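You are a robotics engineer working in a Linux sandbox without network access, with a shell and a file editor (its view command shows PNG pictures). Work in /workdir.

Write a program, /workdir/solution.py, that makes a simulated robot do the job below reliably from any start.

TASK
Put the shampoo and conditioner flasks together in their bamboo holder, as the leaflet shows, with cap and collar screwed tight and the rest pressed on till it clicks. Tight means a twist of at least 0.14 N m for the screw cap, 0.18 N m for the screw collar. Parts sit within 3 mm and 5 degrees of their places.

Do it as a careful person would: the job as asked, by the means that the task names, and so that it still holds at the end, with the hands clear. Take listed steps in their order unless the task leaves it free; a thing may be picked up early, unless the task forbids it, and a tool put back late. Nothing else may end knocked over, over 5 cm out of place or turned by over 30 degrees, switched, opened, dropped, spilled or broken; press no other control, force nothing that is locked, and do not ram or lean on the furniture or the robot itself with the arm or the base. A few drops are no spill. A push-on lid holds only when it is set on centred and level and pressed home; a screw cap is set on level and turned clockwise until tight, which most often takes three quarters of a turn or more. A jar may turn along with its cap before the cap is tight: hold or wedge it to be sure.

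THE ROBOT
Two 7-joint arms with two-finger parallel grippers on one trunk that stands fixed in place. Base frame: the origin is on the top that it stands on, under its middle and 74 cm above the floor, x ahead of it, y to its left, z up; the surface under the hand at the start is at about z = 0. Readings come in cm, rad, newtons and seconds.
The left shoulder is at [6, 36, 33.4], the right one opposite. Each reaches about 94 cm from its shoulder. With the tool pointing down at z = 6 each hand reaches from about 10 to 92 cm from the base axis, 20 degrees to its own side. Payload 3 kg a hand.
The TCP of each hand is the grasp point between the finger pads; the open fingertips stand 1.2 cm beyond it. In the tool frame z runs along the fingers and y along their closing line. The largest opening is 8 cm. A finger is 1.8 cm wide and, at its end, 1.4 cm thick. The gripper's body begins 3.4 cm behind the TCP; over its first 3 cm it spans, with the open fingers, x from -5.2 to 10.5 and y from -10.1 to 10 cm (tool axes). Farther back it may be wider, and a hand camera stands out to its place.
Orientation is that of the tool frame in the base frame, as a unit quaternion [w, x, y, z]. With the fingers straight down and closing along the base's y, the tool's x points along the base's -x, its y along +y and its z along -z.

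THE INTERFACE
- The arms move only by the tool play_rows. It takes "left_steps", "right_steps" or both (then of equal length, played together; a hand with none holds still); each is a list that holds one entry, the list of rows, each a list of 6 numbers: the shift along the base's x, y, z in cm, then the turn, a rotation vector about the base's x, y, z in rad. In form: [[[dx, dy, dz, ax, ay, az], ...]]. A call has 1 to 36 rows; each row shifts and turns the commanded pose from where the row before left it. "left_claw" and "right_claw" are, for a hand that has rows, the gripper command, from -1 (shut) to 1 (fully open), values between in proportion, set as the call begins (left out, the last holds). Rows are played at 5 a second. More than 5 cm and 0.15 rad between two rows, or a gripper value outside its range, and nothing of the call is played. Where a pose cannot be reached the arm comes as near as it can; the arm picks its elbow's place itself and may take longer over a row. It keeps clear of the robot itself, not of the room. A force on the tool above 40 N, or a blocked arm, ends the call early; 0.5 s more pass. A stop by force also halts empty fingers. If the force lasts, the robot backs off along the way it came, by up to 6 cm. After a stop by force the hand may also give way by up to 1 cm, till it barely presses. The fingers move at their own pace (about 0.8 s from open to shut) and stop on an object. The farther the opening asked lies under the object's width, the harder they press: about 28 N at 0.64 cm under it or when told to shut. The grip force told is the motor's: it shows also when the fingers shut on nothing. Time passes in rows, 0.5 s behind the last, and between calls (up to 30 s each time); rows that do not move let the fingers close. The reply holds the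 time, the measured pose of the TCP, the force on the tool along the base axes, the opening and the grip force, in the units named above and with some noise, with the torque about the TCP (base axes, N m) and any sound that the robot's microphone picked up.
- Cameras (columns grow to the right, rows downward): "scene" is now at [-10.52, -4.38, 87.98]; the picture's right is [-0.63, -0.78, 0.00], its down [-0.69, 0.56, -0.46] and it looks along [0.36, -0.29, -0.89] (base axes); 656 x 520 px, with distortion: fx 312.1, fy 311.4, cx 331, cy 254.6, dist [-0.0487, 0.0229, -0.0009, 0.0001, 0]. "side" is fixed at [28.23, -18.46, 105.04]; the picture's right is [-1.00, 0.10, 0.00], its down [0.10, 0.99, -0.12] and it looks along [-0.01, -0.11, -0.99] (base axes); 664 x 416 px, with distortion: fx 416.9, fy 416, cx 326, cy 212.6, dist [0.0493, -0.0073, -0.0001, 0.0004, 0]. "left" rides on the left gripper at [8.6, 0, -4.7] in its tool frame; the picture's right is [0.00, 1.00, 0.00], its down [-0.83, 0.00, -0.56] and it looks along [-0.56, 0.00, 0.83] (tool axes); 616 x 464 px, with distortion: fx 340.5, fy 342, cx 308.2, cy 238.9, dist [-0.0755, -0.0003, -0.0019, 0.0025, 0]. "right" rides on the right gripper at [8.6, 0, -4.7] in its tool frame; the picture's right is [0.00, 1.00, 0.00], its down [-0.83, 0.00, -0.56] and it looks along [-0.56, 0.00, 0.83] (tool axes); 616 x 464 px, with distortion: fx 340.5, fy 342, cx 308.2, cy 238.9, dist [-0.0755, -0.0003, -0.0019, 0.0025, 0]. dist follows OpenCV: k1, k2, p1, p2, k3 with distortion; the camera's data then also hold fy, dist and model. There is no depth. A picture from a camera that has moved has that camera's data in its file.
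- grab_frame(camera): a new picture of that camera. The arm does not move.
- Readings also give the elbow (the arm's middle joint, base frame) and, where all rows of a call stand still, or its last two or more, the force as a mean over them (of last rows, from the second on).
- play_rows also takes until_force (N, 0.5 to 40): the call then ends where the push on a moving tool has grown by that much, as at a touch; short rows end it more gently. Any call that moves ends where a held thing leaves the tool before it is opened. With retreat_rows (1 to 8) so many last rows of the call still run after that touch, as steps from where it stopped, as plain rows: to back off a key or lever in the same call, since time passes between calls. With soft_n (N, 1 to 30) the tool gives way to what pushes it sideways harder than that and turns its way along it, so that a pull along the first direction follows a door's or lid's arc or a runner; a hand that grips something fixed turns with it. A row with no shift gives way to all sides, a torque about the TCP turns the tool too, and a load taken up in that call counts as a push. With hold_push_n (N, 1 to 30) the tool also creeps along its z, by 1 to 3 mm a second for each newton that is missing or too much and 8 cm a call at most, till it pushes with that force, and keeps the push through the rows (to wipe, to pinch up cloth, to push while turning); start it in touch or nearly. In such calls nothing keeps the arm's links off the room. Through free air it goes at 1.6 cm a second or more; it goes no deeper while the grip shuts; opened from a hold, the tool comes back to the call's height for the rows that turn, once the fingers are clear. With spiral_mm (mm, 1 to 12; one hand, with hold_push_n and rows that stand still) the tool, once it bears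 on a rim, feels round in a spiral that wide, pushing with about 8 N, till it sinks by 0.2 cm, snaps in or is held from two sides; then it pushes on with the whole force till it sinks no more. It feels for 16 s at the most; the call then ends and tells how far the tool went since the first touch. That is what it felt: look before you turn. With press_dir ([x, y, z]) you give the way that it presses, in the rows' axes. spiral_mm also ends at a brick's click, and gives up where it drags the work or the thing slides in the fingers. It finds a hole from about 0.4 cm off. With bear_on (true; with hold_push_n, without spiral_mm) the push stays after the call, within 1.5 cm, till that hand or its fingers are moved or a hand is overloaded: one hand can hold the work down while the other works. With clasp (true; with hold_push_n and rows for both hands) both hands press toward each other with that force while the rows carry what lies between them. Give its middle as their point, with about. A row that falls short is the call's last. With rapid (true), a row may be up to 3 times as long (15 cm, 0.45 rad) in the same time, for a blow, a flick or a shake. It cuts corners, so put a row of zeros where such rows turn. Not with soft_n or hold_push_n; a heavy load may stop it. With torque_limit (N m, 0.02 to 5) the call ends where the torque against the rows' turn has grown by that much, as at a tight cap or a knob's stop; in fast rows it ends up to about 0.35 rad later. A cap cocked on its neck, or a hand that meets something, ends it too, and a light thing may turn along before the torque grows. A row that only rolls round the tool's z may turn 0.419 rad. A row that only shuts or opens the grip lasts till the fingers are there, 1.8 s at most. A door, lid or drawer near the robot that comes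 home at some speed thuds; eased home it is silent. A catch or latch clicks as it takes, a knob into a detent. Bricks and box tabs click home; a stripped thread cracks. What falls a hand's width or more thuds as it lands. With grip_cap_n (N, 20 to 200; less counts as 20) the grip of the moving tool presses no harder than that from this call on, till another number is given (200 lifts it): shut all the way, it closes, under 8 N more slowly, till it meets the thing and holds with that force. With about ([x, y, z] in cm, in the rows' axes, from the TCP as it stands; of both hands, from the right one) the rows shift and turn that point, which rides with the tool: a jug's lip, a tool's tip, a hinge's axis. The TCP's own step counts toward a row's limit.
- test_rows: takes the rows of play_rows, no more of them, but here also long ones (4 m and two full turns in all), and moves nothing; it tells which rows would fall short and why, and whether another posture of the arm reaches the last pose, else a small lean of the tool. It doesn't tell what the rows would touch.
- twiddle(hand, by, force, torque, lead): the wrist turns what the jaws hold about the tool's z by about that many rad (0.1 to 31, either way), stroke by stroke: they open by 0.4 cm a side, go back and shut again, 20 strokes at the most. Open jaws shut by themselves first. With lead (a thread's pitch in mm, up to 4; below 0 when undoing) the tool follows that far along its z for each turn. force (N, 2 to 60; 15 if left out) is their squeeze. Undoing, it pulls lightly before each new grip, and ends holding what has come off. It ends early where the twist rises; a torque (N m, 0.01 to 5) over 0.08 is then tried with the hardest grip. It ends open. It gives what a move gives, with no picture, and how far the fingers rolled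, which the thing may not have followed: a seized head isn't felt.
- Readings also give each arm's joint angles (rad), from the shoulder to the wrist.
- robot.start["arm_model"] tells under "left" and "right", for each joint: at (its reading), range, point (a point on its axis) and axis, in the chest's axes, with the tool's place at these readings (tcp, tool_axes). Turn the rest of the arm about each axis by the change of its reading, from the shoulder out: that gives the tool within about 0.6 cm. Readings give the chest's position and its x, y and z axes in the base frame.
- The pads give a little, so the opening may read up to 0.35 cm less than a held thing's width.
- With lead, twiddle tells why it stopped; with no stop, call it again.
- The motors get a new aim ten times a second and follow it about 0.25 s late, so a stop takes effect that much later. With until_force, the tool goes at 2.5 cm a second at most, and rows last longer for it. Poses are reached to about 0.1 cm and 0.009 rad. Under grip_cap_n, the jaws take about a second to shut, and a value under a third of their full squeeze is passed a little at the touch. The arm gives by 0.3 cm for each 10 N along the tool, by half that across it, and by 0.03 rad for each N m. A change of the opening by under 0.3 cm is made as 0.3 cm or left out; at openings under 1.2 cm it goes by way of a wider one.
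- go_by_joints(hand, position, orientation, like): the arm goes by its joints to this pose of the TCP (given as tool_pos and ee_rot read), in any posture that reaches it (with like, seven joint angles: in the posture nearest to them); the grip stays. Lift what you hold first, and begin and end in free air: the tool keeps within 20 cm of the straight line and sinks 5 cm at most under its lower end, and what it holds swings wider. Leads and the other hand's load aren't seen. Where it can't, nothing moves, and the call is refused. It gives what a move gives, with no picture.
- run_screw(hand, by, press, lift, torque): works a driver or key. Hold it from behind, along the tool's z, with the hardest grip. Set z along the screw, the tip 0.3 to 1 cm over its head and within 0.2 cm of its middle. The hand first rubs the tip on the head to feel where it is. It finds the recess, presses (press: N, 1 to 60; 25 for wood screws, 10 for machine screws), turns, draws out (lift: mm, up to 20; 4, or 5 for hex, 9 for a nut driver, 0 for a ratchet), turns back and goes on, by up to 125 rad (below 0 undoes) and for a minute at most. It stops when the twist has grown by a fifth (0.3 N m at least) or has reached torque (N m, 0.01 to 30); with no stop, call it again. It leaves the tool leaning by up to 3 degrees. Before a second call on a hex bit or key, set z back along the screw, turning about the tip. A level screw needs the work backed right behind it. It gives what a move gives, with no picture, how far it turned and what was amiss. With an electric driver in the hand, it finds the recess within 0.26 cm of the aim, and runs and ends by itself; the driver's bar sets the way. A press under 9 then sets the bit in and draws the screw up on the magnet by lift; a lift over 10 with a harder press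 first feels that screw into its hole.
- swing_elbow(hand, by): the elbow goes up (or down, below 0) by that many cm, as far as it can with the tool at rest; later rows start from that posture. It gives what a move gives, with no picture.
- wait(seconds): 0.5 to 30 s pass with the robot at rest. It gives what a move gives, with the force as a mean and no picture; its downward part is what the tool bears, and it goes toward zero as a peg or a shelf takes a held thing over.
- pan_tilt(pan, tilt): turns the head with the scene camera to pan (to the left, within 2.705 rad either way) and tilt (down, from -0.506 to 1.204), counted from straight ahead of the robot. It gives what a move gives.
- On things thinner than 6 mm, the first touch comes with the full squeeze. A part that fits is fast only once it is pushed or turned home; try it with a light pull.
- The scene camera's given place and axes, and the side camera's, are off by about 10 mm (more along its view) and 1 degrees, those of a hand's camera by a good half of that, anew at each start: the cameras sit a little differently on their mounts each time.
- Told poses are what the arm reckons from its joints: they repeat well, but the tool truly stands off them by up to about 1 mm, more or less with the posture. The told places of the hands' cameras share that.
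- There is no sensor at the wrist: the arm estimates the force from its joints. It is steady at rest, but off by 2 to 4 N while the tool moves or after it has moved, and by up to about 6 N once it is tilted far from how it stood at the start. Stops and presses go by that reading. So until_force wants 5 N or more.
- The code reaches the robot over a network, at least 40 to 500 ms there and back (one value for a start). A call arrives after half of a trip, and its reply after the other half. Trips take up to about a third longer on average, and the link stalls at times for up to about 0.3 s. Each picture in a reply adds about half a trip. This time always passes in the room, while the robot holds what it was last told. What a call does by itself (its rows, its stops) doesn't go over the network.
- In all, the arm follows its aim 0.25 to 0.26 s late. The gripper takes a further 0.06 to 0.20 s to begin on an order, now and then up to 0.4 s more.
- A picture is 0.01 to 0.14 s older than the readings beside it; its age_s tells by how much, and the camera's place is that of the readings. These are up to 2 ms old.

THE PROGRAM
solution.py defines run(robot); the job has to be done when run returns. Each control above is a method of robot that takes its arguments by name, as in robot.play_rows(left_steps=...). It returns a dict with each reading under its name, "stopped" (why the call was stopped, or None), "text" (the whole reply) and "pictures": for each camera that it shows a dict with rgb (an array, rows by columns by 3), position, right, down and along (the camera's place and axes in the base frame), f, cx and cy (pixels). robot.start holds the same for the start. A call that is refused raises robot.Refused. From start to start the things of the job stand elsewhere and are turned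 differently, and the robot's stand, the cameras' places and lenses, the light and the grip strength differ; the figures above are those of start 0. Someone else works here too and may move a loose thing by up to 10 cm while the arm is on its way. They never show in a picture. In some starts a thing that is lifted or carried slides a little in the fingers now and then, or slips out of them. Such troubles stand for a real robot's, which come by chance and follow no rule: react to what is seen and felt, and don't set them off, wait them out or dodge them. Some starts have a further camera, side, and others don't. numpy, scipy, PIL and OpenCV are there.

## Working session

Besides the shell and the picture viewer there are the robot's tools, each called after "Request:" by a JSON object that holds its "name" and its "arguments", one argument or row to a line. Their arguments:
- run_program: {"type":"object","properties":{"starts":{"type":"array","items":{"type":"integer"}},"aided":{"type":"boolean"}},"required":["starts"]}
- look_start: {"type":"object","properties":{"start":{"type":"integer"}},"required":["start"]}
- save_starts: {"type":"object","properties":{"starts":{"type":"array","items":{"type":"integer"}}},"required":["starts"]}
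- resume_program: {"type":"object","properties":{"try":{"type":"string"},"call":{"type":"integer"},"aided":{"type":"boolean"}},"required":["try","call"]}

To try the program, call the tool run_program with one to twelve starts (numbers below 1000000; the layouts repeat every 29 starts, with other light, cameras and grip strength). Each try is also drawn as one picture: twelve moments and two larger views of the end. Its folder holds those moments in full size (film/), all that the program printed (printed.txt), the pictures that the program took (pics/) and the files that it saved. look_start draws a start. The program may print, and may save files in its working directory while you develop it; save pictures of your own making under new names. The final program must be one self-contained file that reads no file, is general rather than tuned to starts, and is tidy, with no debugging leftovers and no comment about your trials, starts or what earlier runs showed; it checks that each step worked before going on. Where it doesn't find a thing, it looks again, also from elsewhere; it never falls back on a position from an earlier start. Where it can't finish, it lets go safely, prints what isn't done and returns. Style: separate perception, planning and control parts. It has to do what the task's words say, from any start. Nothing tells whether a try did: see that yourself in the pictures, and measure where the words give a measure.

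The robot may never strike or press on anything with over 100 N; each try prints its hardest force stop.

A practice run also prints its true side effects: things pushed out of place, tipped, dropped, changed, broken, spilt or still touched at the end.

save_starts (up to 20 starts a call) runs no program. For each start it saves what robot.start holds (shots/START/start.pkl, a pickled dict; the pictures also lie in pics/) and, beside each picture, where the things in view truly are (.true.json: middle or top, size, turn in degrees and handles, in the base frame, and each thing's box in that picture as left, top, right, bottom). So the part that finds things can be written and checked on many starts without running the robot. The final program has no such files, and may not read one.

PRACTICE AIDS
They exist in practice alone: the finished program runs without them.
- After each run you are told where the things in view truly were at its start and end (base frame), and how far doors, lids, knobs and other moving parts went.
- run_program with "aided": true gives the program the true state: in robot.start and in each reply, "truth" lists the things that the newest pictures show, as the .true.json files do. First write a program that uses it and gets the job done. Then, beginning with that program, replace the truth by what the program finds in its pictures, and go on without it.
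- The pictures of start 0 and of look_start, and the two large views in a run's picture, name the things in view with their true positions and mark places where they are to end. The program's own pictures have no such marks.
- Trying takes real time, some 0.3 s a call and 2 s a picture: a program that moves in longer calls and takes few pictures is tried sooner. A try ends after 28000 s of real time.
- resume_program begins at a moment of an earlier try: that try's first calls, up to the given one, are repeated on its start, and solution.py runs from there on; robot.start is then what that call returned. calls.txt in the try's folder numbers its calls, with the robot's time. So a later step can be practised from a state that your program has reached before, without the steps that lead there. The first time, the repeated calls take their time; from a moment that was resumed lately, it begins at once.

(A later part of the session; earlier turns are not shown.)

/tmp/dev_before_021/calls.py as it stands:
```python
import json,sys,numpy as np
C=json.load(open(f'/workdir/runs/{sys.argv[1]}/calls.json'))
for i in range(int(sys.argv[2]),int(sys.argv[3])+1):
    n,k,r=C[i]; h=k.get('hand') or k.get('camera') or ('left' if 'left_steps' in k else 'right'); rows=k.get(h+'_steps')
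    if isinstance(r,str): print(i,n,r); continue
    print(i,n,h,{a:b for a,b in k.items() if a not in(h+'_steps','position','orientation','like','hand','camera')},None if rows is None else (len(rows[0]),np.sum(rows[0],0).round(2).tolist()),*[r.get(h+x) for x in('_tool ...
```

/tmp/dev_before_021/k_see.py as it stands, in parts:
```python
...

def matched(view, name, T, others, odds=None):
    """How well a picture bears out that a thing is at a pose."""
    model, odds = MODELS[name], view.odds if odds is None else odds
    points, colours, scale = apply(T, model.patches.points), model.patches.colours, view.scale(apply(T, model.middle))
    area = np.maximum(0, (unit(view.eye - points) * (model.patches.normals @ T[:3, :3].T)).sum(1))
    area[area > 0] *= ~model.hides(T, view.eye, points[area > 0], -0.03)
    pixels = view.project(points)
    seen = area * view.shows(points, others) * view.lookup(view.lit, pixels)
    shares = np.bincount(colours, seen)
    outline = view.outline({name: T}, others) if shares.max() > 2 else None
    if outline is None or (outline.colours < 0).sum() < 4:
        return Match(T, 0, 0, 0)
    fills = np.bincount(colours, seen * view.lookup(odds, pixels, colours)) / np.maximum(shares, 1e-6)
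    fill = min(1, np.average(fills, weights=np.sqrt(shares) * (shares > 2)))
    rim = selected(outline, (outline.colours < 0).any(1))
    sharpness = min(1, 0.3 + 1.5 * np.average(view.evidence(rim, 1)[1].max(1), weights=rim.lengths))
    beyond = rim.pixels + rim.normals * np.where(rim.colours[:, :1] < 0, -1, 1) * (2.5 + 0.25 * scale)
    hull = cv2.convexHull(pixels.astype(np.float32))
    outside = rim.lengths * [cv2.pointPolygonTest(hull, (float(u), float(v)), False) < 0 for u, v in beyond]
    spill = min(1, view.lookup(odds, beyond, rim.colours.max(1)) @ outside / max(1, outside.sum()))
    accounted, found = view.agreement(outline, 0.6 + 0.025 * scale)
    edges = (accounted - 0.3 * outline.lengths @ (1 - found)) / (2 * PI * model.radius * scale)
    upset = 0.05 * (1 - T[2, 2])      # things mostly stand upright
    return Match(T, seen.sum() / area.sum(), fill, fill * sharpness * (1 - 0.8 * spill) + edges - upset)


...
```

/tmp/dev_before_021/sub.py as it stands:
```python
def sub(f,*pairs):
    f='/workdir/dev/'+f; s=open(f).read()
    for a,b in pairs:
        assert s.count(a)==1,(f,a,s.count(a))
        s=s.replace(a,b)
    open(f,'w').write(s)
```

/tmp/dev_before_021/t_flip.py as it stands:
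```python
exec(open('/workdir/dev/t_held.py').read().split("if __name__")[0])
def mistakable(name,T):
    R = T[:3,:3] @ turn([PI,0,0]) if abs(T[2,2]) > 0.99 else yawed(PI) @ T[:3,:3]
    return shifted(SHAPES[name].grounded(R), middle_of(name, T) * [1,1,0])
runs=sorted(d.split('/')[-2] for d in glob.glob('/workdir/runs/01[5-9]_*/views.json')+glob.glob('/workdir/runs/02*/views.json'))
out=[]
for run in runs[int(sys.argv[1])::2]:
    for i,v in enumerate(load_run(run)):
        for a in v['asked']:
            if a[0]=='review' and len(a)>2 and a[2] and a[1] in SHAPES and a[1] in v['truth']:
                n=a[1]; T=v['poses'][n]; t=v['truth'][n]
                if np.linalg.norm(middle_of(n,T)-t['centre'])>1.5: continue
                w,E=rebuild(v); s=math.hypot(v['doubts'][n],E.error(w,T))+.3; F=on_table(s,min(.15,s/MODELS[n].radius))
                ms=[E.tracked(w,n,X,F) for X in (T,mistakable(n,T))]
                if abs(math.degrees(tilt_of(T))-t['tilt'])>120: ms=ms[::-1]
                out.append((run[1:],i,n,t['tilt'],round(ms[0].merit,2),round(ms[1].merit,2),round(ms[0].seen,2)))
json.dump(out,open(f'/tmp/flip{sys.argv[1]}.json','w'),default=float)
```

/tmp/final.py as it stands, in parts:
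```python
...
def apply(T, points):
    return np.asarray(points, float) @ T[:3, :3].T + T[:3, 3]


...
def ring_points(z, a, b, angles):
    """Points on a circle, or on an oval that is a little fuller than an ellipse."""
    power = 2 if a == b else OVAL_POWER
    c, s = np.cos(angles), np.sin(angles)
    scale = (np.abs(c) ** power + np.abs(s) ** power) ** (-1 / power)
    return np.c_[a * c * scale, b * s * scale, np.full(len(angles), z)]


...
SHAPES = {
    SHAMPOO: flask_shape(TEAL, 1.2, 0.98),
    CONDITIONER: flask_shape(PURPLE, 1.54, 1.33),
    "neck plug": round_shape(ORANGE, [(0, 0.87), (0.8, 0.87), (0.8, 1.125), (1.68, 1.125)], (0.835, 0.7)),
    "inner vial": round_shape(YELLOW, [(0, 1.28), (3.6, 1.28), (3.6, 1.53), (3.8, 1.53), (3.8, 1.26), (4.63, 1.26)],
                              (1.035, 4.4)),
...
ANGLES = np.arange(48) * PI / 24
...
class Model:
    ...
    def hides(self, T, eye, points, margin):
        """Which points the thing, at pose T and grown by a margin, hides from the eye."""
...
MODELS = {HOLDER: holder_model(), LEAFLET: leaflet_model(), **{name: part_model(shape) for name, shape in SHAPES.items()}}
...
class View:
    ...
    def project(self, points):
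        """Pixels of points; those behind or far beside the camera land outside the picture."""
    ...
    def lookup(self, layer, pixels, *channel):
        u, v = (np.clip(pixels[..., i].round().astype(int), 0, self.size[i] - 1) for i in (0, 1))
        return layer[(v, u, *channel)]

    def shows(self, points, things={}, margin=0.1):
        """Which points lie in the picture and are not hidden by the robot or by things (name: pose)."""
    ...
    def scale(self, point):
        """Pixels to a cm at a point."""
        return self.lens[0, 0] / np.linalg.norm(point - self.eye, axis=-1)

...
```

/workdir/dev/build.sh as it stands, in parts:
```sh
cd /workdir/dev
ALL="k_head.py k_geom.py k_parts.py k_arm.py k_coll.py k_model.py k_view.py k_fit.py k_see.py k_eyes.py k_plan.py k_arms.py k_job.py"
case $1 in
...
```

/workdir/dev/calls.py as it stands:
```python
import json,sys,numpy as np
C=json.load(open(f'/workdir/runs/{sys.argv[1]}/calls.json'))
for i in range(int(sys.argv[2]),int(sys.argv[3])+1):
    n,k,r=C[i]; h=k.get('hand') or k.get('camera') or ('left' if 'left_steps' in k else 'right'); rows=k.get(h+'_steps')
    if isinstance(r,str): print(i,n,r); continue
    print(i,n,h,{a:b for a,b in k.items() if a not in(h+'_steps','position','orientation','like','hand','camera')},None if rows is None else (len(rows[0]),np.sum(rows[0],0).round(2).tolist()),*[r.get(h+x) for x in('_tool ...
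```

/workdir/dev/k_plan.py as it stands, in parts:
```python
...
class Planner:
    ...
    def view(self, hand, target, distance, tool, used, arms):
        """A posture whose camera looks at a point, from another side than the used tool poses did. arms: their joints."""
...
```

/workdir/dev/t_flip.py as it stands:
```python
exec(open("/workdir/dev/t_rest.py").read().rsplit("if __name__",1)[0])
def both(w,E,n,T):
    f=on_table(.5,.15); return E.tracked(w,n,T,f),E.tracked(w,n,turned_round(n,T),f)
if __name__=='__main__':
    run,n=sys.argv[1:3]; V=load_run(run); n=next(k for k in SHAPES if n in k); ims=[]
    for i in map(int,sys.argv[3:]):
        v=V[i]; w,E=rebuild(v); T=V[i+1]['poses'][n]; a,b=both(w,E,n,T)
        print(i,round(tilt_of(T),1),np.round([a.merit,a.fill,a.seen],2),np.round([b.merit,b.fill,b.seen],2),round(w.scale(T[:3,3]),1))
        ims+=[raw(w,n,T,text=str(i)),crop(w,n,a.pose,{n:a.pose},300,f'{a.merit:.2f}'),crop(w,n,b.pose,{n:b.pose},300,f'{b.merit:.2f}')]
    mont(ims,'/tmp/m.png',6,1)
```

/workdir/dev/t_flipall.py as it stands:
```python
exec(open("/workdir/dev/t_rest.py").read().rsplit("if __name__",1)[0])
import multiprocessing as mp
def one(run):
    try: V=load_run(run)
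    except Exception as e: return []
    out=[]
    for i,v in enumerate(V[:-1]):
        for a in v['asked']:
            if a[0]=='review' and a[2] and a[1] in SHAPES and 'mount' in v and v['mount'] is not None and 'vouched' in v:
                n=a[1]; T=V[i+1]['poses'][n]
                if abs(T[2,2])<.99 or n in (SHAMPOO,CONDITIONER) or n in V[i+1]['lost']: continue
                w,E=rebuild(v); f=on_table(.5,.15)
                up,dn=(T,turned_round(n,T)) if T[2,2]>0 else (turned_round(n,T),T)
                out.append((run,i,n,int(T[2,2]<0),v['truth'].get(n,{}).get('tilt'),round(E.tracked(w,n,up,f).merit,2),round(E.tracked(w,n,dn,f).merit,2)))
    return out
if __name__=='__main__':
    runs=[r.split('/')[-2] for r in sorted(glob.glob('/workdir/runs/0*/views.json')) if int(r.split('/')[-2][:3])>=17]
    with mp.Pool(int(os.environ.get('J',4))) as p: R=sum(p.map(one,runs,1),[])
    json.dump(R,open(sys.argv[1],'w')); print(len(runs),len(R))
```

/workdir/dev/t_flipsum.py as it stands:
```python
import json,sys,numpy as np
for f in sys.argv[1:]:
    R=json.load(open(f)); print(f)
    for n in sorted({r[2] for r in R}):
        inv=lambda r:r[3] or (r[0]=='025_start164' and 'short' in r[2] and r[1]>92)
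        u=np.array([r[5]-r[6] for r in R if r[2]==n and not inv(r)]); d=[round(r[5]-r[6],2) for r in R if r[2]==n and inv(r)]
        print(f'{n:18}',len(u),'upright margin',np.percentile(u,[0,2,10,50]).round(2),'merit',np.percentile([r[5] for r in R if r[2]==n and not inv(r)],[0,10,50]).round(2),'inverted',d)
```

```bash
cd /workdir/dev; python3 - <<'E'
from sub import sub
sub('k_see.py',('''def matched(view, name, T, others, odds=None):''','''def gaping(view, name, T):
    """From -1 to 1, how plainly an upturned hollow part shows a lit rim over a dark inner wall; 0 for any other."""
    if T[2, 2] > -0.9 or SHAPES[name].foot_bore is None or view.scale(T[:3, 3]) < 6:
        return 0
    (a, b, _), colour = SHAPES[name].foot_bore, int(SHAPES[name].rings[0, 3])
    rim, wall = (apply(T, ring_points(*ring, ANGLES)) for ring in ((0, a + 0.09, b + 0.09), (0.7, a, b)))
    shown = view.shows(wall) & ~MODELS[name].hides(T, view.eye, wall, -0.03)
    rim, wall = view.project(rim[shown]), view.project(wall[shown])
    darker = (view.lookup(view.tones, rim, 2) - view.lookup(view.tones, wall, 2)) * view.lookup(view.odds, rim, colour)
    return np.clip((np.median(darker) - 0.55) / 0.25, -1, 1) if len(darker) > 3 else 0


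def matched(view, name, T, others, odds=None):'''),
('''    upset = 0.05 * (1 - T[2, 2])      # things mostly stand upright
''','''    upset = 0.05 * (1 - T[2, 2]) - 0.28 * gaping(view, name, T)      # things mostly stand upright
'''))
E
cd ..; python3 dev/t_flipall.py /tmp/flip_new.json; python3 dev/t_flipsum.py /tmp/flip_new.json; python3 dev/t_flip.py 025_start164 short 93 94 95; cat runs/025_start167/printed.txt;  cat runs/025_start168/printed.txt
```

```text
69 960
/tmp/flip_new.json
inner vial         129 upright margin [0.41 0.44 0.57 0.71] merit [1.04 1.48 1.71] inverted []
neck plug          110 upright margin [0.17 0.3  0.67 0.88] merit [0.97 1.71 1.96] inverted [-0.49, -0.55, -0.5]
nozzle insert      147 upright margin [0.27 0.32 0.45 0.66] merit [1.13 1.54 1.73] inverted []
oval compartment   64 upright margin [1.01 1.1  1.19 1.79] merit [1.31 1.46 1.94] inverted [-1.65, -1.71, -0.91, -1.52, -1.33, -1.84]
screw cap          130 upright margin [0.43 0.47 0.5  0.55] merit [1.32 1.58 1.75] inverted [0.5, -0.45, -0.49]
screw collar       156 upright margin [0.32 0.34 0.5  0.65] merit [1.79 1.98 2.14] inverted [0.35, -0.85, -0.78, -0.3]
short flask top    112 upright margin [0.39 0.43 0.58 0.76] merit [1.41 1.51 1.72] inverted [-0.31, -0.19, -0.18, -0.12, -0.31, -0.19, -0.23, -0.33, -0.23, -0.25, -0.33, -0.54]
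tall flask top     83 upright margin [0.29 0.32 0.39 0.69] merit [1.11 1.22 1.5 ] inverted [-0.33]
93 0.0 [1.28 0.86 0.97] [1.64 0.94 0.92] 9.3
94 0.0 [1.46 0.98 0.98] [1.74 0.97 0.95] 11.1
95 0.0 [1.3  0.94 0.76] [1.61 0.93 0.64] 19.8
nozzle insert: the right arm has no way (it found no way there; nothing moved)
Both flasks are put together in their holder.
cpu 86 robot time 876.3 views 67 calls 447 MB 269
BAD 0 LOST 0 REFUSED 5 again [] CHECK unaided
conditioner flask: the conditioner flask slipped in the fingers
conditioner flask: the conditioner flask slipped in the fingers
conditioner flask: the right arm was stopped (stopped (right hand): the held thing left the tool; the commande
inner vial: things have moved about the inner vial
oval compartment: the oval compartment slipped in the fingers
Both flasks are put together in their holder.
cpu 147 robot time 1266.1 views 115 calls 646 MB 308
BAD 0 LOST 3 REFUSED 0 again [] CHECK unaided
```

```bash
cd /workdir; grep -n -A14 "fit neck plug" runs/025_start167/log.txt | cut -c1-200; grep -n -B3 -A6 REFUSED runs/025_start167/log.txt | cut -c1-220 | head -40; echo; grep -n -B8 -A8 "left the tool" runs/025_start168/log.txt | cut -c1-230 | head -90
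```

```text
59:#102 t=195.7 fit neck plug
60-   v23 sight shampoo flask by [-0.08 -0.17 -0.01] 
61-   v23 held neck plug by [-0.12  0.    0.01] [ 0.  0. -0.] 
62-  #113 play_rows left {'until_force': 7.0} t=213.6 p=[34.41, 16.6, 17.82] F=[-1.8, -0.2, 1.7] o=2.18 stopped in row 9 TOUCH 
63-  #114 play_rows left {'hold_push_n': 16.0} t=215.2 p=[34.51, 16.57, 17.67] F=[-1.7, 0.2, 17.6] o=2.2  ['heard: snap']
64-#116 t=218.4 confirm neck plug
65-   v24 rise neck plug -0.03 
66-#117 t=218.4 carry_out inner vial right cost 1.5 lean 0 at [43.7 11.9  5.2] spot None
67-   v25 sight inner vial by [ 0.06  0.09 -0.01] 
68-  #126 play_rows right {'until_force': 14.0} t=237.5 p=[43.78, 11.98, 5.15] F=[-0.7, -0.5, 1.7] o=4.6  
69-   v26 sight inner vial by [-0.01 -0.07 -0.06] 
70-#133 t=244.1 fit inner vial
71-   v27 sight conditioner flask by [-0.13  0.17 -0.02] 
72-   v27 held inner vial by [-0.03 -0.01  0.12] [ 0. -1.  0.] 
73-  #139 play_rows right {'until_force': 7.0} t=255.4 p=[40.42, 25.13, 18.02] F=[-0.3, -1.4, 0.8] o=2.4 stopped in row 18 TOUCH 
101-  #216 play_rows right {} t=446.0 p=[-13.53, 4.57, 106.74] F=[-5.3, -1.9, -0.3] o=1.16  
102-  #217 play_rows right {} t=446.8 p=[-13.54, 4.57, 106.74] F=[-5.3, -1.9, -0.3] o=1.16  
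103-  #218 play_rows right {} t=447.6 p=[-13.54, 4.57, 106.74] F=[-5.3, -2.0, -0.4] o=1.16  
104:  #219 go_by_joints REFUSED it found no way there; nothing moved
105:  #220 go_by_joints REFUSED it found no way there; nothing moved
106:  #221 go_by_joints REFUSED it found no way there; nothing moved
107:  #222 go_by_joints REFUSED it found no way there; nothing moved
108-nozzle insert: the right arm has no way (it found no way there; nothing moved)
109-#222 t=447.6 put_down 
110-  #223 play_rows right {} t=450.3 p=[-13.54, 4.57, 106.74] F=[-5.2, -1.9, -0.3] o=1.16  
111-  #224 play_rows right {} t=451.1 p=[-13.54, 4.57, 106.74] F=[-5.2, -1.9, -0.3] o=1.16  
112:  #225 go_by_joints REFUSED it found no way there; nothing moved
113-   v37 held nozzle insert by [-0.04 -0.   -0.15] [-0.  0. -0.] 
114-  #241 play_rows right {'until_force': 6.0} t=481.0 p=[32.07, 0.11, 2.15] F=[-0.6, -1.1, 1.0] o=1.16 stopped in row 7 TOUCH 
115-   v38 sight nozzle insert by [-0.04  0.03 -0.  ] 
116-#244 t=483.5 carry_out nozzle insert right cost 0.4 lean 0 at [32.   0.   2.3] spot None
117-   v39 sight nozzle insert by [ 0.08  0.03 -0.  ] 
118-  #249 play_rows right {'until_force': 14.0} t=494.0 p=[32.0, 0.1, 2.27] F=[-0.7, -0.4, 0.1] o=4.06  

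43-#48 t=102.8 look_at 
44-#50 t=110.1 look_at 
45-   mount right [ 0.139  0.253 -0.292 -0.006 -0.004  0.009] holder 
46-#53 t=114.8 carry_out conditioner flask right cost 2.5 lean 48 at [ 44.1 -39.9  12.2] spot None
47-   v16 sight conditioner flask by [-0.06  0.16 -0.01] 
48-  #59 play_rows right {'until_force': 14.0} t=127.9 p=[44.13, -39.84, 12.29] F=[0.2, 0.8, -1.1] o=5.7  
49-   v17 sight conditioner flask by [ 0.03 -0.06  0.01] 
50-#65 t=134.8 fit conditioner flask
51:  #69 play_rows right {} t=142.7 p=[39.7, -23.99, 33.83] F=[0.6, -1.5, -0.7] o=0.07 stopped in row 4 (right hand): the held thing left the tool; the commanded pose is now the measured one ['heard: thud']
52-conditioner flask: the conditioner flask slipped in the fingers
53-#72 t=146.1 look_at 
54-   v18 found conditioner flask [ 47.5 -19.3   2. ] tilt 89 
55-#74 t=147.5 look_at 
56-#76 t=151.4 carry_out conditioner flask right cost 16.6 lean 0 at [ 47.5 -19.3   2.6] spot [10. 14.  0.]
57-   v20 sight conditioner flask by [-0.07  0.03  0.  ] 
58-  #81 play_rows right {'until_force': 14.0} t=162.6 p=[47.39, -19.34, 2.66] F=[-1.6, 1.1, 0.5] o=7.96  
59-   v21 sight conditioner flask by [0.33 0.18 0.04] 
--
61-   v22 held conditioner flask by [ 0.09 -0.02  0.21] [10.  1. -0.] 
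62-  #100 play_rows right {'until_force': 6.0} t=197.3 p=[10.75, 13.62, 7.63] F=[-0.1, -0.5, -2.3] o=6.41 stopped in row 7 TOUCH 
63-   v23 sight conditioner flask by [ 0.01 -0.   -0.02] 
64-#103 t=199.8 carry_out conditioner flask right cost 5.3 lean 15 at [10.1 14.4 12. ] spot [10. 14.  0.]
65-   v24 sight conditioner flask by [ 0.1  -0.11  0.01] 
66-  #111 play_rows right {'until_force': 14.0} t=219.6 p=[10.22, 14.24, 11.92] F=[0.6, 0.4, 1.0] o=5.7  
67-   v25 sight conditioner flask by [ 0.01  0.   -0.  ] 
68-#116 t=225.9 put_down 
69:  #117 play_rows right {} t=228.6 p=[10.02, 14.24, 16.17] F=[0.0, 0.7, 0.1] o=1.94 stopped in row 10 (right hand): the held thing left the tool; the commanded pose is now the measured one 
70-conditioner flask: the conditioner flask slipped in the fingers
71-#121 t=232.8 look_at 
72-   v26 found conditioner flask [12.9 22.5  2. ] tilt 89 
73-#123 t=234.6 look_at 
74-#125 t=240.1 carry_out conditioner flask right cost 21.7 lean 18 at [11.  19.9  2.6] spot [29.  27.4  1.9]
75-   v28 sight conditioner flask by [-0.01  0.1  -0.  ] 
76-  #131 play_rows right {'until_force': 14.0} t=257.3 p=[10.83, 19.73, 2.71] F=[0.6, 0.0, 1.1] o=7.97  
77-   v29 sight conditioner flask by [ 0.23  0.3  -0.  ] 
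--
87-   v34 held conditioner flask by [-0.03 -0.01  0.06] [-4. -1.  0.] 
88-  #161 play_rows right {'until_force': 6.0} t=303.2 p=[27.99, 24.03, 2.7] F=[-0.4, 0.9, 1.3] o=6.48 stopped in row 7 TOUCH 
89-   v35 sight conditioner flask by [-0.1  -0.    0.01] 
90-#164 t=305.6 carry_out conditioner flask right cost 10.0 lean 15 at [27.7 23.6  2.6] spot [16. 16.  0.]
91-   v36 sight conditioner flask by [-0.    0.01 -0.  ] 
92-  #169 play_rows right {'until_force': 14.0} t=317.1 p=[27.74, 23.73, 2.67] F=[-0.3, 1.0, 0.9] o=7.97  
93-   v37 sight conditioner flask by [-0.01  0.17  0.01] 
94-#176 t=325.5 put_down 
95:  #179 go_by_joints right {} t=332.4 p=[18.08, 13.6, 11.88] F=[-1.3, 0.3, -3.1] o=0.53 stopped (right hand): the held thing left the tool; the commanded pose is now the measured one 
96:conditioner flask: the right arm was stopped (stopped (right hand): the held thing left the tool; the commanded pose is now the measured one)
97-#182 t=336.3 look_at 
98-   v38 found conditioner flask [13.6 16.7  2. ] tilt 89 
99-#184 t=338.4 look_at 
100-#186 t=343.2 carry_out conditioner flask right cost 14.5 lean 0 at [13.6 16.7  2.6] spot [ 9.5 12.2  1.9]
101-   v40 sight conditioner flask by [ 0.08 -0.01  0.  ] 
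102-  #191 play_rows right {'until_force': 14.0} t=354.5 p=[13.72, 16.66, 2.75] F=[-0.5, -0.5, 2.1] o=8.01  
103-   v41 sight conditioner flask by [ 0.02 -0.05 -0.  ] 
104-#196 t=360.3 put_down 
--
204-  #435 twiddle left {'by': 15} t=893.3 p=[26.0, -11.11, 16.83] F=[-1.1, -1.7, 3.0] o=5.59 the twist at the wrist rose to the torque asked for ['fingers rolled: 12.933', 'strokes: 7']
205-#436 t=894.8 confirm screw collar
206-   v81 rise screw collar -0.15 
207-#437 t=894.8 carry_out oval compartment left cost 12.6 lean 15 at [16.3  0.4  2.7] spot [16.  2.  0.]
208-   v82 sight oval compartment by [ 0.03  0.12 -0.  ] 
209-  #443 play_rows left {'until_force': 14.0} t=912.9 p=[16.33, 0.52, 2.64] F=[0.8, -1.0, 3.8] o=7.99  
210-   v83 sight oval compartment by [-0.08 -0.    0.  ] 
211-#449 t=919.7 put_down 
212:  #451 play_rows left {} t=923.1 p=[16.4, 2.37, 11.73] F=[0.4, -2.3, 1.0] o=0.77 stopped in row 5 (left hand): the held thing left the tool; the commanded pose is now the measured one 
213-oval compartment: the oval compartment slipped in the fingers
214-#455 t=927.9 look_at 
215-   v84 found oval compartment [17.7 -3.   2.7] tilt 180 
216-#457 t=929.6 look_at 
217-#459 t=935.2 carry_out oval compartment left cost 33.2 lean 12 at [18.  -3.1  3.2] spot [18.4  8.7  2.1]
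218-   v86 sight oval compartment by [-0.01  0.05 -0.02] 
219-  #465 play_rows left {'until_force': 14.0} t=950.7 p=[17.99, -3.07, 3.19] F=[0.6, -0.3, 2.7] o=8.01  
220-   v87 sight oval compartment by [-0.01  0.   -0.  ] 
```

```bash
cd /workdir; sed -n 88,104p runs/025_start167/log.txt | cut -c1-200; python3 dev/calls.py 025_start167 200 232 | cut -c1-230; cat dev/k_arms.py
```

```text
   v32 sight screw cap by [ 0.02  0.02 -0.05] 
#169 t=300.3 fit screw cap
   v33 sight shampoo flask by [ 0.06 -0.07  0.  ] 
   v33 held screw cap by [-0.03  0.01  0.03] [-0. -1. -0.] 
  #177 play_rows left {'until_force': 7.0} t=315.0 p=[34.52, 16.49, 17.79] F=[-0.3, 0.2, 3.2] o=2.94 stopped in row 11 TOUCH 
  #180 twiddle left {'by': 15} t=377.6 p=[34.51, 16.45, 17.28] F=[0.1, -1.2, 1.5] o=4.56 the twist at the wrist rose to the torque asked for ['fingers rolled: 12.479', 'strokes: 7']
#181 t=379.0 confirm screw cap
   v34 rise screw cap -0.23 
#182 t=379.0 carry_out nozzle insert right cost 5.3 lean 0 at [ 4.  16.8  2.3] spot None
   v35 sight nozzle insert by [ 0.16  0.1  -0.  ] 
  #195 play_rows right {'until_force': 14.0} t=407.0 p=[4.08, 16.9, 2.26] F=[0.0, -0.9, 0.1] o=4.0  
   v36 sight nozzle insert by [-0.04  0.05 -0.  ] 
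#202 t=415.2 fit nozzle insert
  #216 play_rows right {} t=446.0 p=[-13.53, 4.57, 106.74] F=[-5.3, -1.9, -0.3] o=1.16  
  #217 play_rows right {} t=446.8 p=[-13.54, 4.57, 106.74] F=[-5.3, -1.9, -0.3] o=1.16  
  #218 play_rows right {} t=447.6 p=[-13.54, 4.57, 106.74] F=[-5.3, -2.0, -0.4] o=1.16  
  #219 go_by_joints REFUSED it found no way there; nothing moved
200 play_rows right {'right_claw': -1.0} (1, [0.0, 0.0, 0.0, 0.0, 0.0, 0.0]) [4.19, 16.89, 2.15] [-1.7, -0.3, 0.3] 1.16 [-0.272, -1.382, 1.89, 2.131, 1.574, 1.201, -1.588] 
201 play_rows right {} (2, [0.0, 0.0, 0.8, 0.0, 0.0, 0.0]) [4.21, 16.85, 2.96] [-0.6, -1.0, 0.6] 1.16 [-0.267, -1.372, 1.876, 2.14, 1.56, 1.208, -1.587] 
202 play_rows right {} (3, [-0.02, 0.04, 4.19, 0.0, 0.0, 0.0]) [4.16, 16.89, 7.2] [-0.2, 0.0, 0.9] 1.16 [-0.232, -1.34, 1.787, 2.166, 1.494, 1.265, -1.574] 
203 play_rows right {} (4, [-4.25, -0.69, 0.9, -0.01, 0.09, 0.09]) [-0.16, 16.22, 8.12] [-1.6, 0.3, 1.2] 1.16 [-0.185, -1.262, 1.784, 2.18, 1.494, 1.3, -1.637] 
204 play_rows right {} (3, [-2.85, 0.48, 1.23, 0.01, 0.03, 0.06]) [-2.97, 16.73, 9.33] [-1.1, -2.3, 0.4] 1.16 [-0.15, -1.246, 1.766, 2.164, 1.494, 1.318, -1.651] 
205 play_rows right {} (4, [-3.43, 1.59, 2.23, 0.02, 0.01, 0.08]) [-6.37, 18.32, 11.56] [-0.3, -1.5, 0.0] 1.16 [-0.126, -1.237, 1.733, 2.101, 1.463, 1.34, -1.648] 
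206 play_rows right {} (10, [-9.66, 6.77, 9.52, 0.17, 0.02, 0.23]) [-16.05, 25.11, 21.12] [-0.5, -1.7, 0.9] 1.16 [-0.12, -1.187, 1.646, 1.857, 1.428, 1.335, -1.665] 
207 play_rows right {} (10, [-8.78, 3.85, 12.2, 0.2, 0.0, 0.2]) [-24.8, 28.93, 33.28] [-3.4, -2.0, -0.9] 1.16 [-0.12, -1.143, 1.541, 1.609, 1.405, 1.332, -1.681] 
208 play_rows right {} (10, [-6.85, 0.73, 13.2, 0.22, -0.01, 0.16]) [-31.67, 29.63, 46.48] [-0.4, -2.5, 0.2] 1.16 [-0.12, -1.08, 1.447, 1.388, 1.381, 1.293, -1.702] 
209 play_rows right {} (5, [-2.39, -0.58, 5.95, 0.09, 0.0, 0.06]) [-34.08, 29.09, 52.45] [-2.2, 0.0, -0.4] 1.16 [-0.136, -1.059, 1.396, 1.274, 1.384, 1.304, -1.696] 
210 go_by_joints right {} None [-34.09, 29.08, 52.42] [-1.2, -1.8, -0.9] 1.16 [-0.115, -0.911, 1.56, 1.286, 1.182, 1.18, -1.669] 
211 play_rows right {} (10, [-3.28, -4.11, 14.97, 0.23, -0.0, 0.11]) [-37.33, 24.91, 67.35] [-3.6, -1.8, 0.8] 1.16 [-0.091, -0.813, 1.478, 1.079, 1.117, 1.168, -1.684] 
212 play_rows right {} (10, [-1.3, -6.7, 13.64, 0.24, -0.02, 0.08]) [-38.62, 18.22, 81.08] [-2.5, -2.6, 1.4] 1.16 [-0.08, -0.726, 1.398, 0.848, 1.045, 1.168, -1.674] 
213 play_rows right {} (10, [0.22, -8.24, 10.71, 0.22, -0.03, 0.05]) [-38.39, 9.97, 91.76] [-2.8, -2.3, 0.3] 1.16 [-0.054, -0.646, 1.321, 0.649, 0.977, 1.171, -1.689] 
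214 play_rows right {} (10, [7.5, -8.42, 10.85, 0.19, 0.03, -0.04]) [-30.9, 1.6, 102.59] [-3.5, -0.5, 2.4] 1.16 [-0.077, -0.49, 1.262, 0.426, 0.894, 1.222, -1.669] 
215 play_rows right {} (10, [16.52, 2.77, 4.04, -0.04, 0.18, -0.18]) [-14.36, 4.37, 106.65] [-5.7, -1.5, -1.9] 1.16 [0.038, -0.314, 1.211, 0.548, 0.668, 1.201, -1.609] 
216 play_rows right {} (10, [14.98, 3.77, -0.97, -0.08, 0.16, -0.15]) [-13.53, 4.57, 106.74] [-5.3, -1.9, -0.3] 1.16 [0.101, -0.321, 1.14, 0.593, 0.679, 1.182, -1.618] 
217 play_rows right {} (14, [29.09, 8.75, -7.03, -0.23, 0.3, -0.28]) [-13.54, 4.57, 106.74] [-5.3, -1.9, -0.3] 1.16 [0.099, -0.321, 1.14, 0.593, 0.679, 1.182, -1.618] 
218 play_rows right {} (18, [40.84, 14.04, -17.0, -0.4, 0.42, -0.4]) [-13.54, 4.57, 106.74] [-5.3, -2.0, -0.4] 1.16 [0.099, -0.321, 1.14, 0.593, 0.679, 1.182, -1.618] 
219 go_by_joints it found no way there; nothing moved
220 go_by_joints it found no way there; nothing moved
221 go_by_joints it found no way there; nothing moved
222 go_by_joints it found no way there; nothing moved
223 play_rows right {} (10, [15.13, 2.2, 1.36, 0.04, 0.05, -0.18]) [-13.54, 4.57, 106.74] [-5.2, -1.9, -0.3] 1.16 [0.099, -0.321, 1.14, 0.593, 0.679, 1.182, -1.618] 
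224 play_rows right {} (11, [25.04, 3.64, 0.35, 0.04, 0.07, -0.29]) [-13.54, 4.57, 106.74] [-5.2, -1.9, -0.3] 1.16 [0.099, -0.321, 1.14, 0.593, 0.679, 1.182, -1.618] 
225 go_by_joints it found no way there; nothing moved
226 go_by_joints right {} None [-1.23, 6.36, 108.11] [-5.3, -3.0, 2.6] 1.16 [0.168, -0.272, 0.941, 0.702, 0.681, 1.108, -1.693] 
227 go_by_joints right {} None [11.52, 8.22, 107.07] [-6.3, -2.5, 1.1] 1.16 [0.316, -0.171, 0.777, 0.789, 0.548, 1.026, -1.731] 
228 play_rows right {} (9, [10.36, 5.18, -6.7, -0.1, 0.04, -0.11]) [21.81, 13.39, 100.36] [-5.0, -2.0, 1.3] 1.16 [0.291, -0.143, 0.735, 0.986, 0.529, 0.937, -1.794] 
229 play_rows right {} (10, [9.89, 4.71, -10.9, -0.15, 0.04, -0.1]) [31.77, 18.13, 89.54] [-5.1, -3.0, 1.0] 1.16 [0.276, -0.089, 0.724, 1.199, 0.459, 0.853, -1.854] 
230 play_rows right {} (10, [7.39, 2.67, -13.18, -0.17, 0.03, -0.07]) [39.1, 20.77, 76.28] [-2.7, -2.2, 0.0] 1.16 [0.269, -0.052, 0.709, 1.447, 0.396, 0.742, -1.906] 
231 play_rows right {} (10, [4.8, 0.49, -14.33, -0.19, 0.02, -0.03]) [43.95, 21.23, 61.95] [-3.0, -2.2, 2.4] 1.16 [0.269, 0.007, 0.695, 1.665, 0.298, 0.648, -1.946] 
232 play_rows right {} (10, [1.8, -2.05, -15.67, -0.21, 0.03, 0.01]) [45.76, 19.21, 46.33] [-2.2, -1.1, 0.1] 1.16 [0.274, 0.072, 0.674, 1.899, 0.171, 0.553, -1.963] 


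# --------------------------------------------------------------------------
# Control: single moves of the arms
# --------------------------------------------------------------------------


class Setback(Exception):
    """Something did not go as planned; the step is worth another try."""


class Blocked(Setback):
    """An arm did not get where it was sent."""


class Failure(Exception):
    """The job cannot be finished."""


def rows_between(A, B, stride):
    gap = pose_gap(A, B)
    count = max(1, math.ceil(max(np.linalg.norm(gap[:3]) / stride, np.linalg.norm(gap[3:]) / 0.14)))
    return [gap / count] * count


def flat_legs(hand, start, goal):
    """Postures along the straight way of the joints, between which the tool hardly bulges or sags.
    Where it would do so by much, go_by_joints takes a way of its own, which may lead through things."""
    places = link_frames(hand, np.linspace(start, goal, 21))[:, 8, :3, 3]
    bulge = np.linalg.norm(places - np.linspace(places[0], places[-1], 21), axis=1).max()
    if bulge < 12 and places[[0, -1], 2].min() - places[:, 2].min() < 2.5:
        return [goal]
    return flat_legs(hand, start, (start + goal) / 2) + flat_legs(hand, (start + goal) / 2, goal)


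class Arms:
    def __init__(self, robot):
        self.robot, self.state = robot, robot.start
        self.latched = False    # whether the last sound was that of a part clicking home, not of one coming off

    def call(self, control, **arguments):
        reply = getattr(self.robot, control)(**arguments)
        if "left_tool_pos" in reply:
            self.state = reply
        for sound in re.findall("snap|click|pop", " ".join(re.findall("heard:.*", reply.get("text", "")))):
            self.latched = sound != "pop"
        return reply

    def joints(self, hand):
        return np.array(self.state[hand + "_joint angles"], float)

    def both(self):
        return {hand: self.joints(hand) for hand in HANDS}

    def tool(self, hand):
        w, x, y, z = self.state[hand + "_ee_rot"]
        return pose(self.state[hand + "_tool_pos"], Rotation.from_quat([x, y, z, w]).as_matrix())

    def opening(self, hand):
        return self.state[hand + "_opening"]

    def picture(self, camera):
        return self.call("grab_frame", camera=camera)["pictures"][camera]

    def play(self, hand, rows, **options):
        """Plays rows; tells why they were stopped, or None."""
        return self.call("play_rows", **{hand + "_steps": [np.array(rows, float).tolist()]}, **options)["stopped"]

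    def line(self, hand, target, stride=3.0, rest=0, **options):
        """Moves the tool straight to a pose; tells why it was stopped, or None."""
        rows = rows_between(self.tool(hand), target, stride) + [np.zeros(6)] * rest
        for first in range(0, len(rows), 36):
            stopped = self.play(hand, rows[first:first + 36], **options)
            if stopped:
                return stopped
        return None

    def move(self, hand, target, stride=3.0, **options):
        """A straight move through free air that has to arrive."""
        self.expect(hand, target, self.line(hand, target, stride, **options))

    def expect(self, hand, target, stopped):
        gap = pose_gap(self.tool(hand), target)
        if np.linalg.norm(gap[:3]) > 0.6 or np.linalg.norm(gap[3:]) > 0.06:
            raise Blocked(f"the {hand} hand fell short ({stopped})")

    def align(self, hand, target):
        """A straight move, corrected until the tool stands exactly at the pose."""
        for _ in range(3):
            stopped = self.line(hand, target, 1.5, rest=1)
            gap = pose_gap(self.tool(hand), target)
            if stopped or (np.linalg.norm(gap[:2]) < 0.035 and abs(gap[2]) < 0.2 and np.linalg.norm(gap[3:]) < 0.008):
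                break
        self.expect(hand, target, stopped)

    def grip(self, hand, opening):
        self.play(hand, [np.zeros(6)], **{hand + "_claw": min(opening, WIDEST) / 4 - 1})

    def push_down(self, hand, force, rows=5, **options):
        self.play(hand, np.zeros((rows, 6)), hold_push_n=force, press_dir=[0, 0, -1], **options)

    def swing(self, hand, joints, splits=3):
        """Goes straight to a posture by the joints, in shorter legs if the robot finds no way in one."""
        for leg in flat_legs(hand, self.joints(hand), joints):
            T = tool_at(hand, leg)
            x, y, z, w = Rotation.from_matrix(T[:3, :3]).as_quat().tolist()
            try:
                stopped = self.call("go_by_joints", hand=hand, position=T[:3, 3].tolist(), orientation=[w, x, y, z],
                                    like=leg.tolist())["stopped"]
            except self.robot.Refused as refusal:
                if not splits:
                    raise Blocked(f"the {hand} arm has no way ({refusal})") from None
                self.swing(hand, (self.joints(hand) + leg) / 2, splits - 1)
                self.swing(hand, leg, splits - 1)
                continue
            if stopped:
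                raise Blocked(f"the {hand} arm was stopped ({stopped})")

    def glide(self, hand, joints, check_load):
        """Goes to a posture as swing does, but slowly, for carrying things."""
        way = np.linspace(self.joints(hand), joints, 101)
        tools = link_frames(hand, way)[:, 8]
        effort = np.linalg.norm(np.diff(tools[:, :3, 3], axis=0), axis=1) / 1.8 + np.abs(way[1] - way[0]).max() / 0.15
        marks = np.searchsorted(np.cumsum(effort), np.arange(1, effort.sum()))
        marks = [*(marks + 1), 100]
        for first in range(0, len(marks), 10):
            leg = marks[first:first + 10]
            poses = [self.tool(hand), *tools[leg]]
            stopped = self.play(hand, [row for a, b in zip(poses, poses[1:]) for row in rows_between(a, b, 4)][:36])
            if stopped:
                self.grip(hand, 0)
            check_load()
            if stopped or np.abs(self.joints(hand) - way[leg[-1]]).max() > (0.15 if leg[-1] == 100 else 0.35):
                self.swing(hand, way[leg[-1]])

    def raise_both(self, height):
        rows = [[[0, 0, height / 4, 0, 0, 0]] * 4]
        self.call("play_rows", left_steps=rows, right_steps=rows)
```

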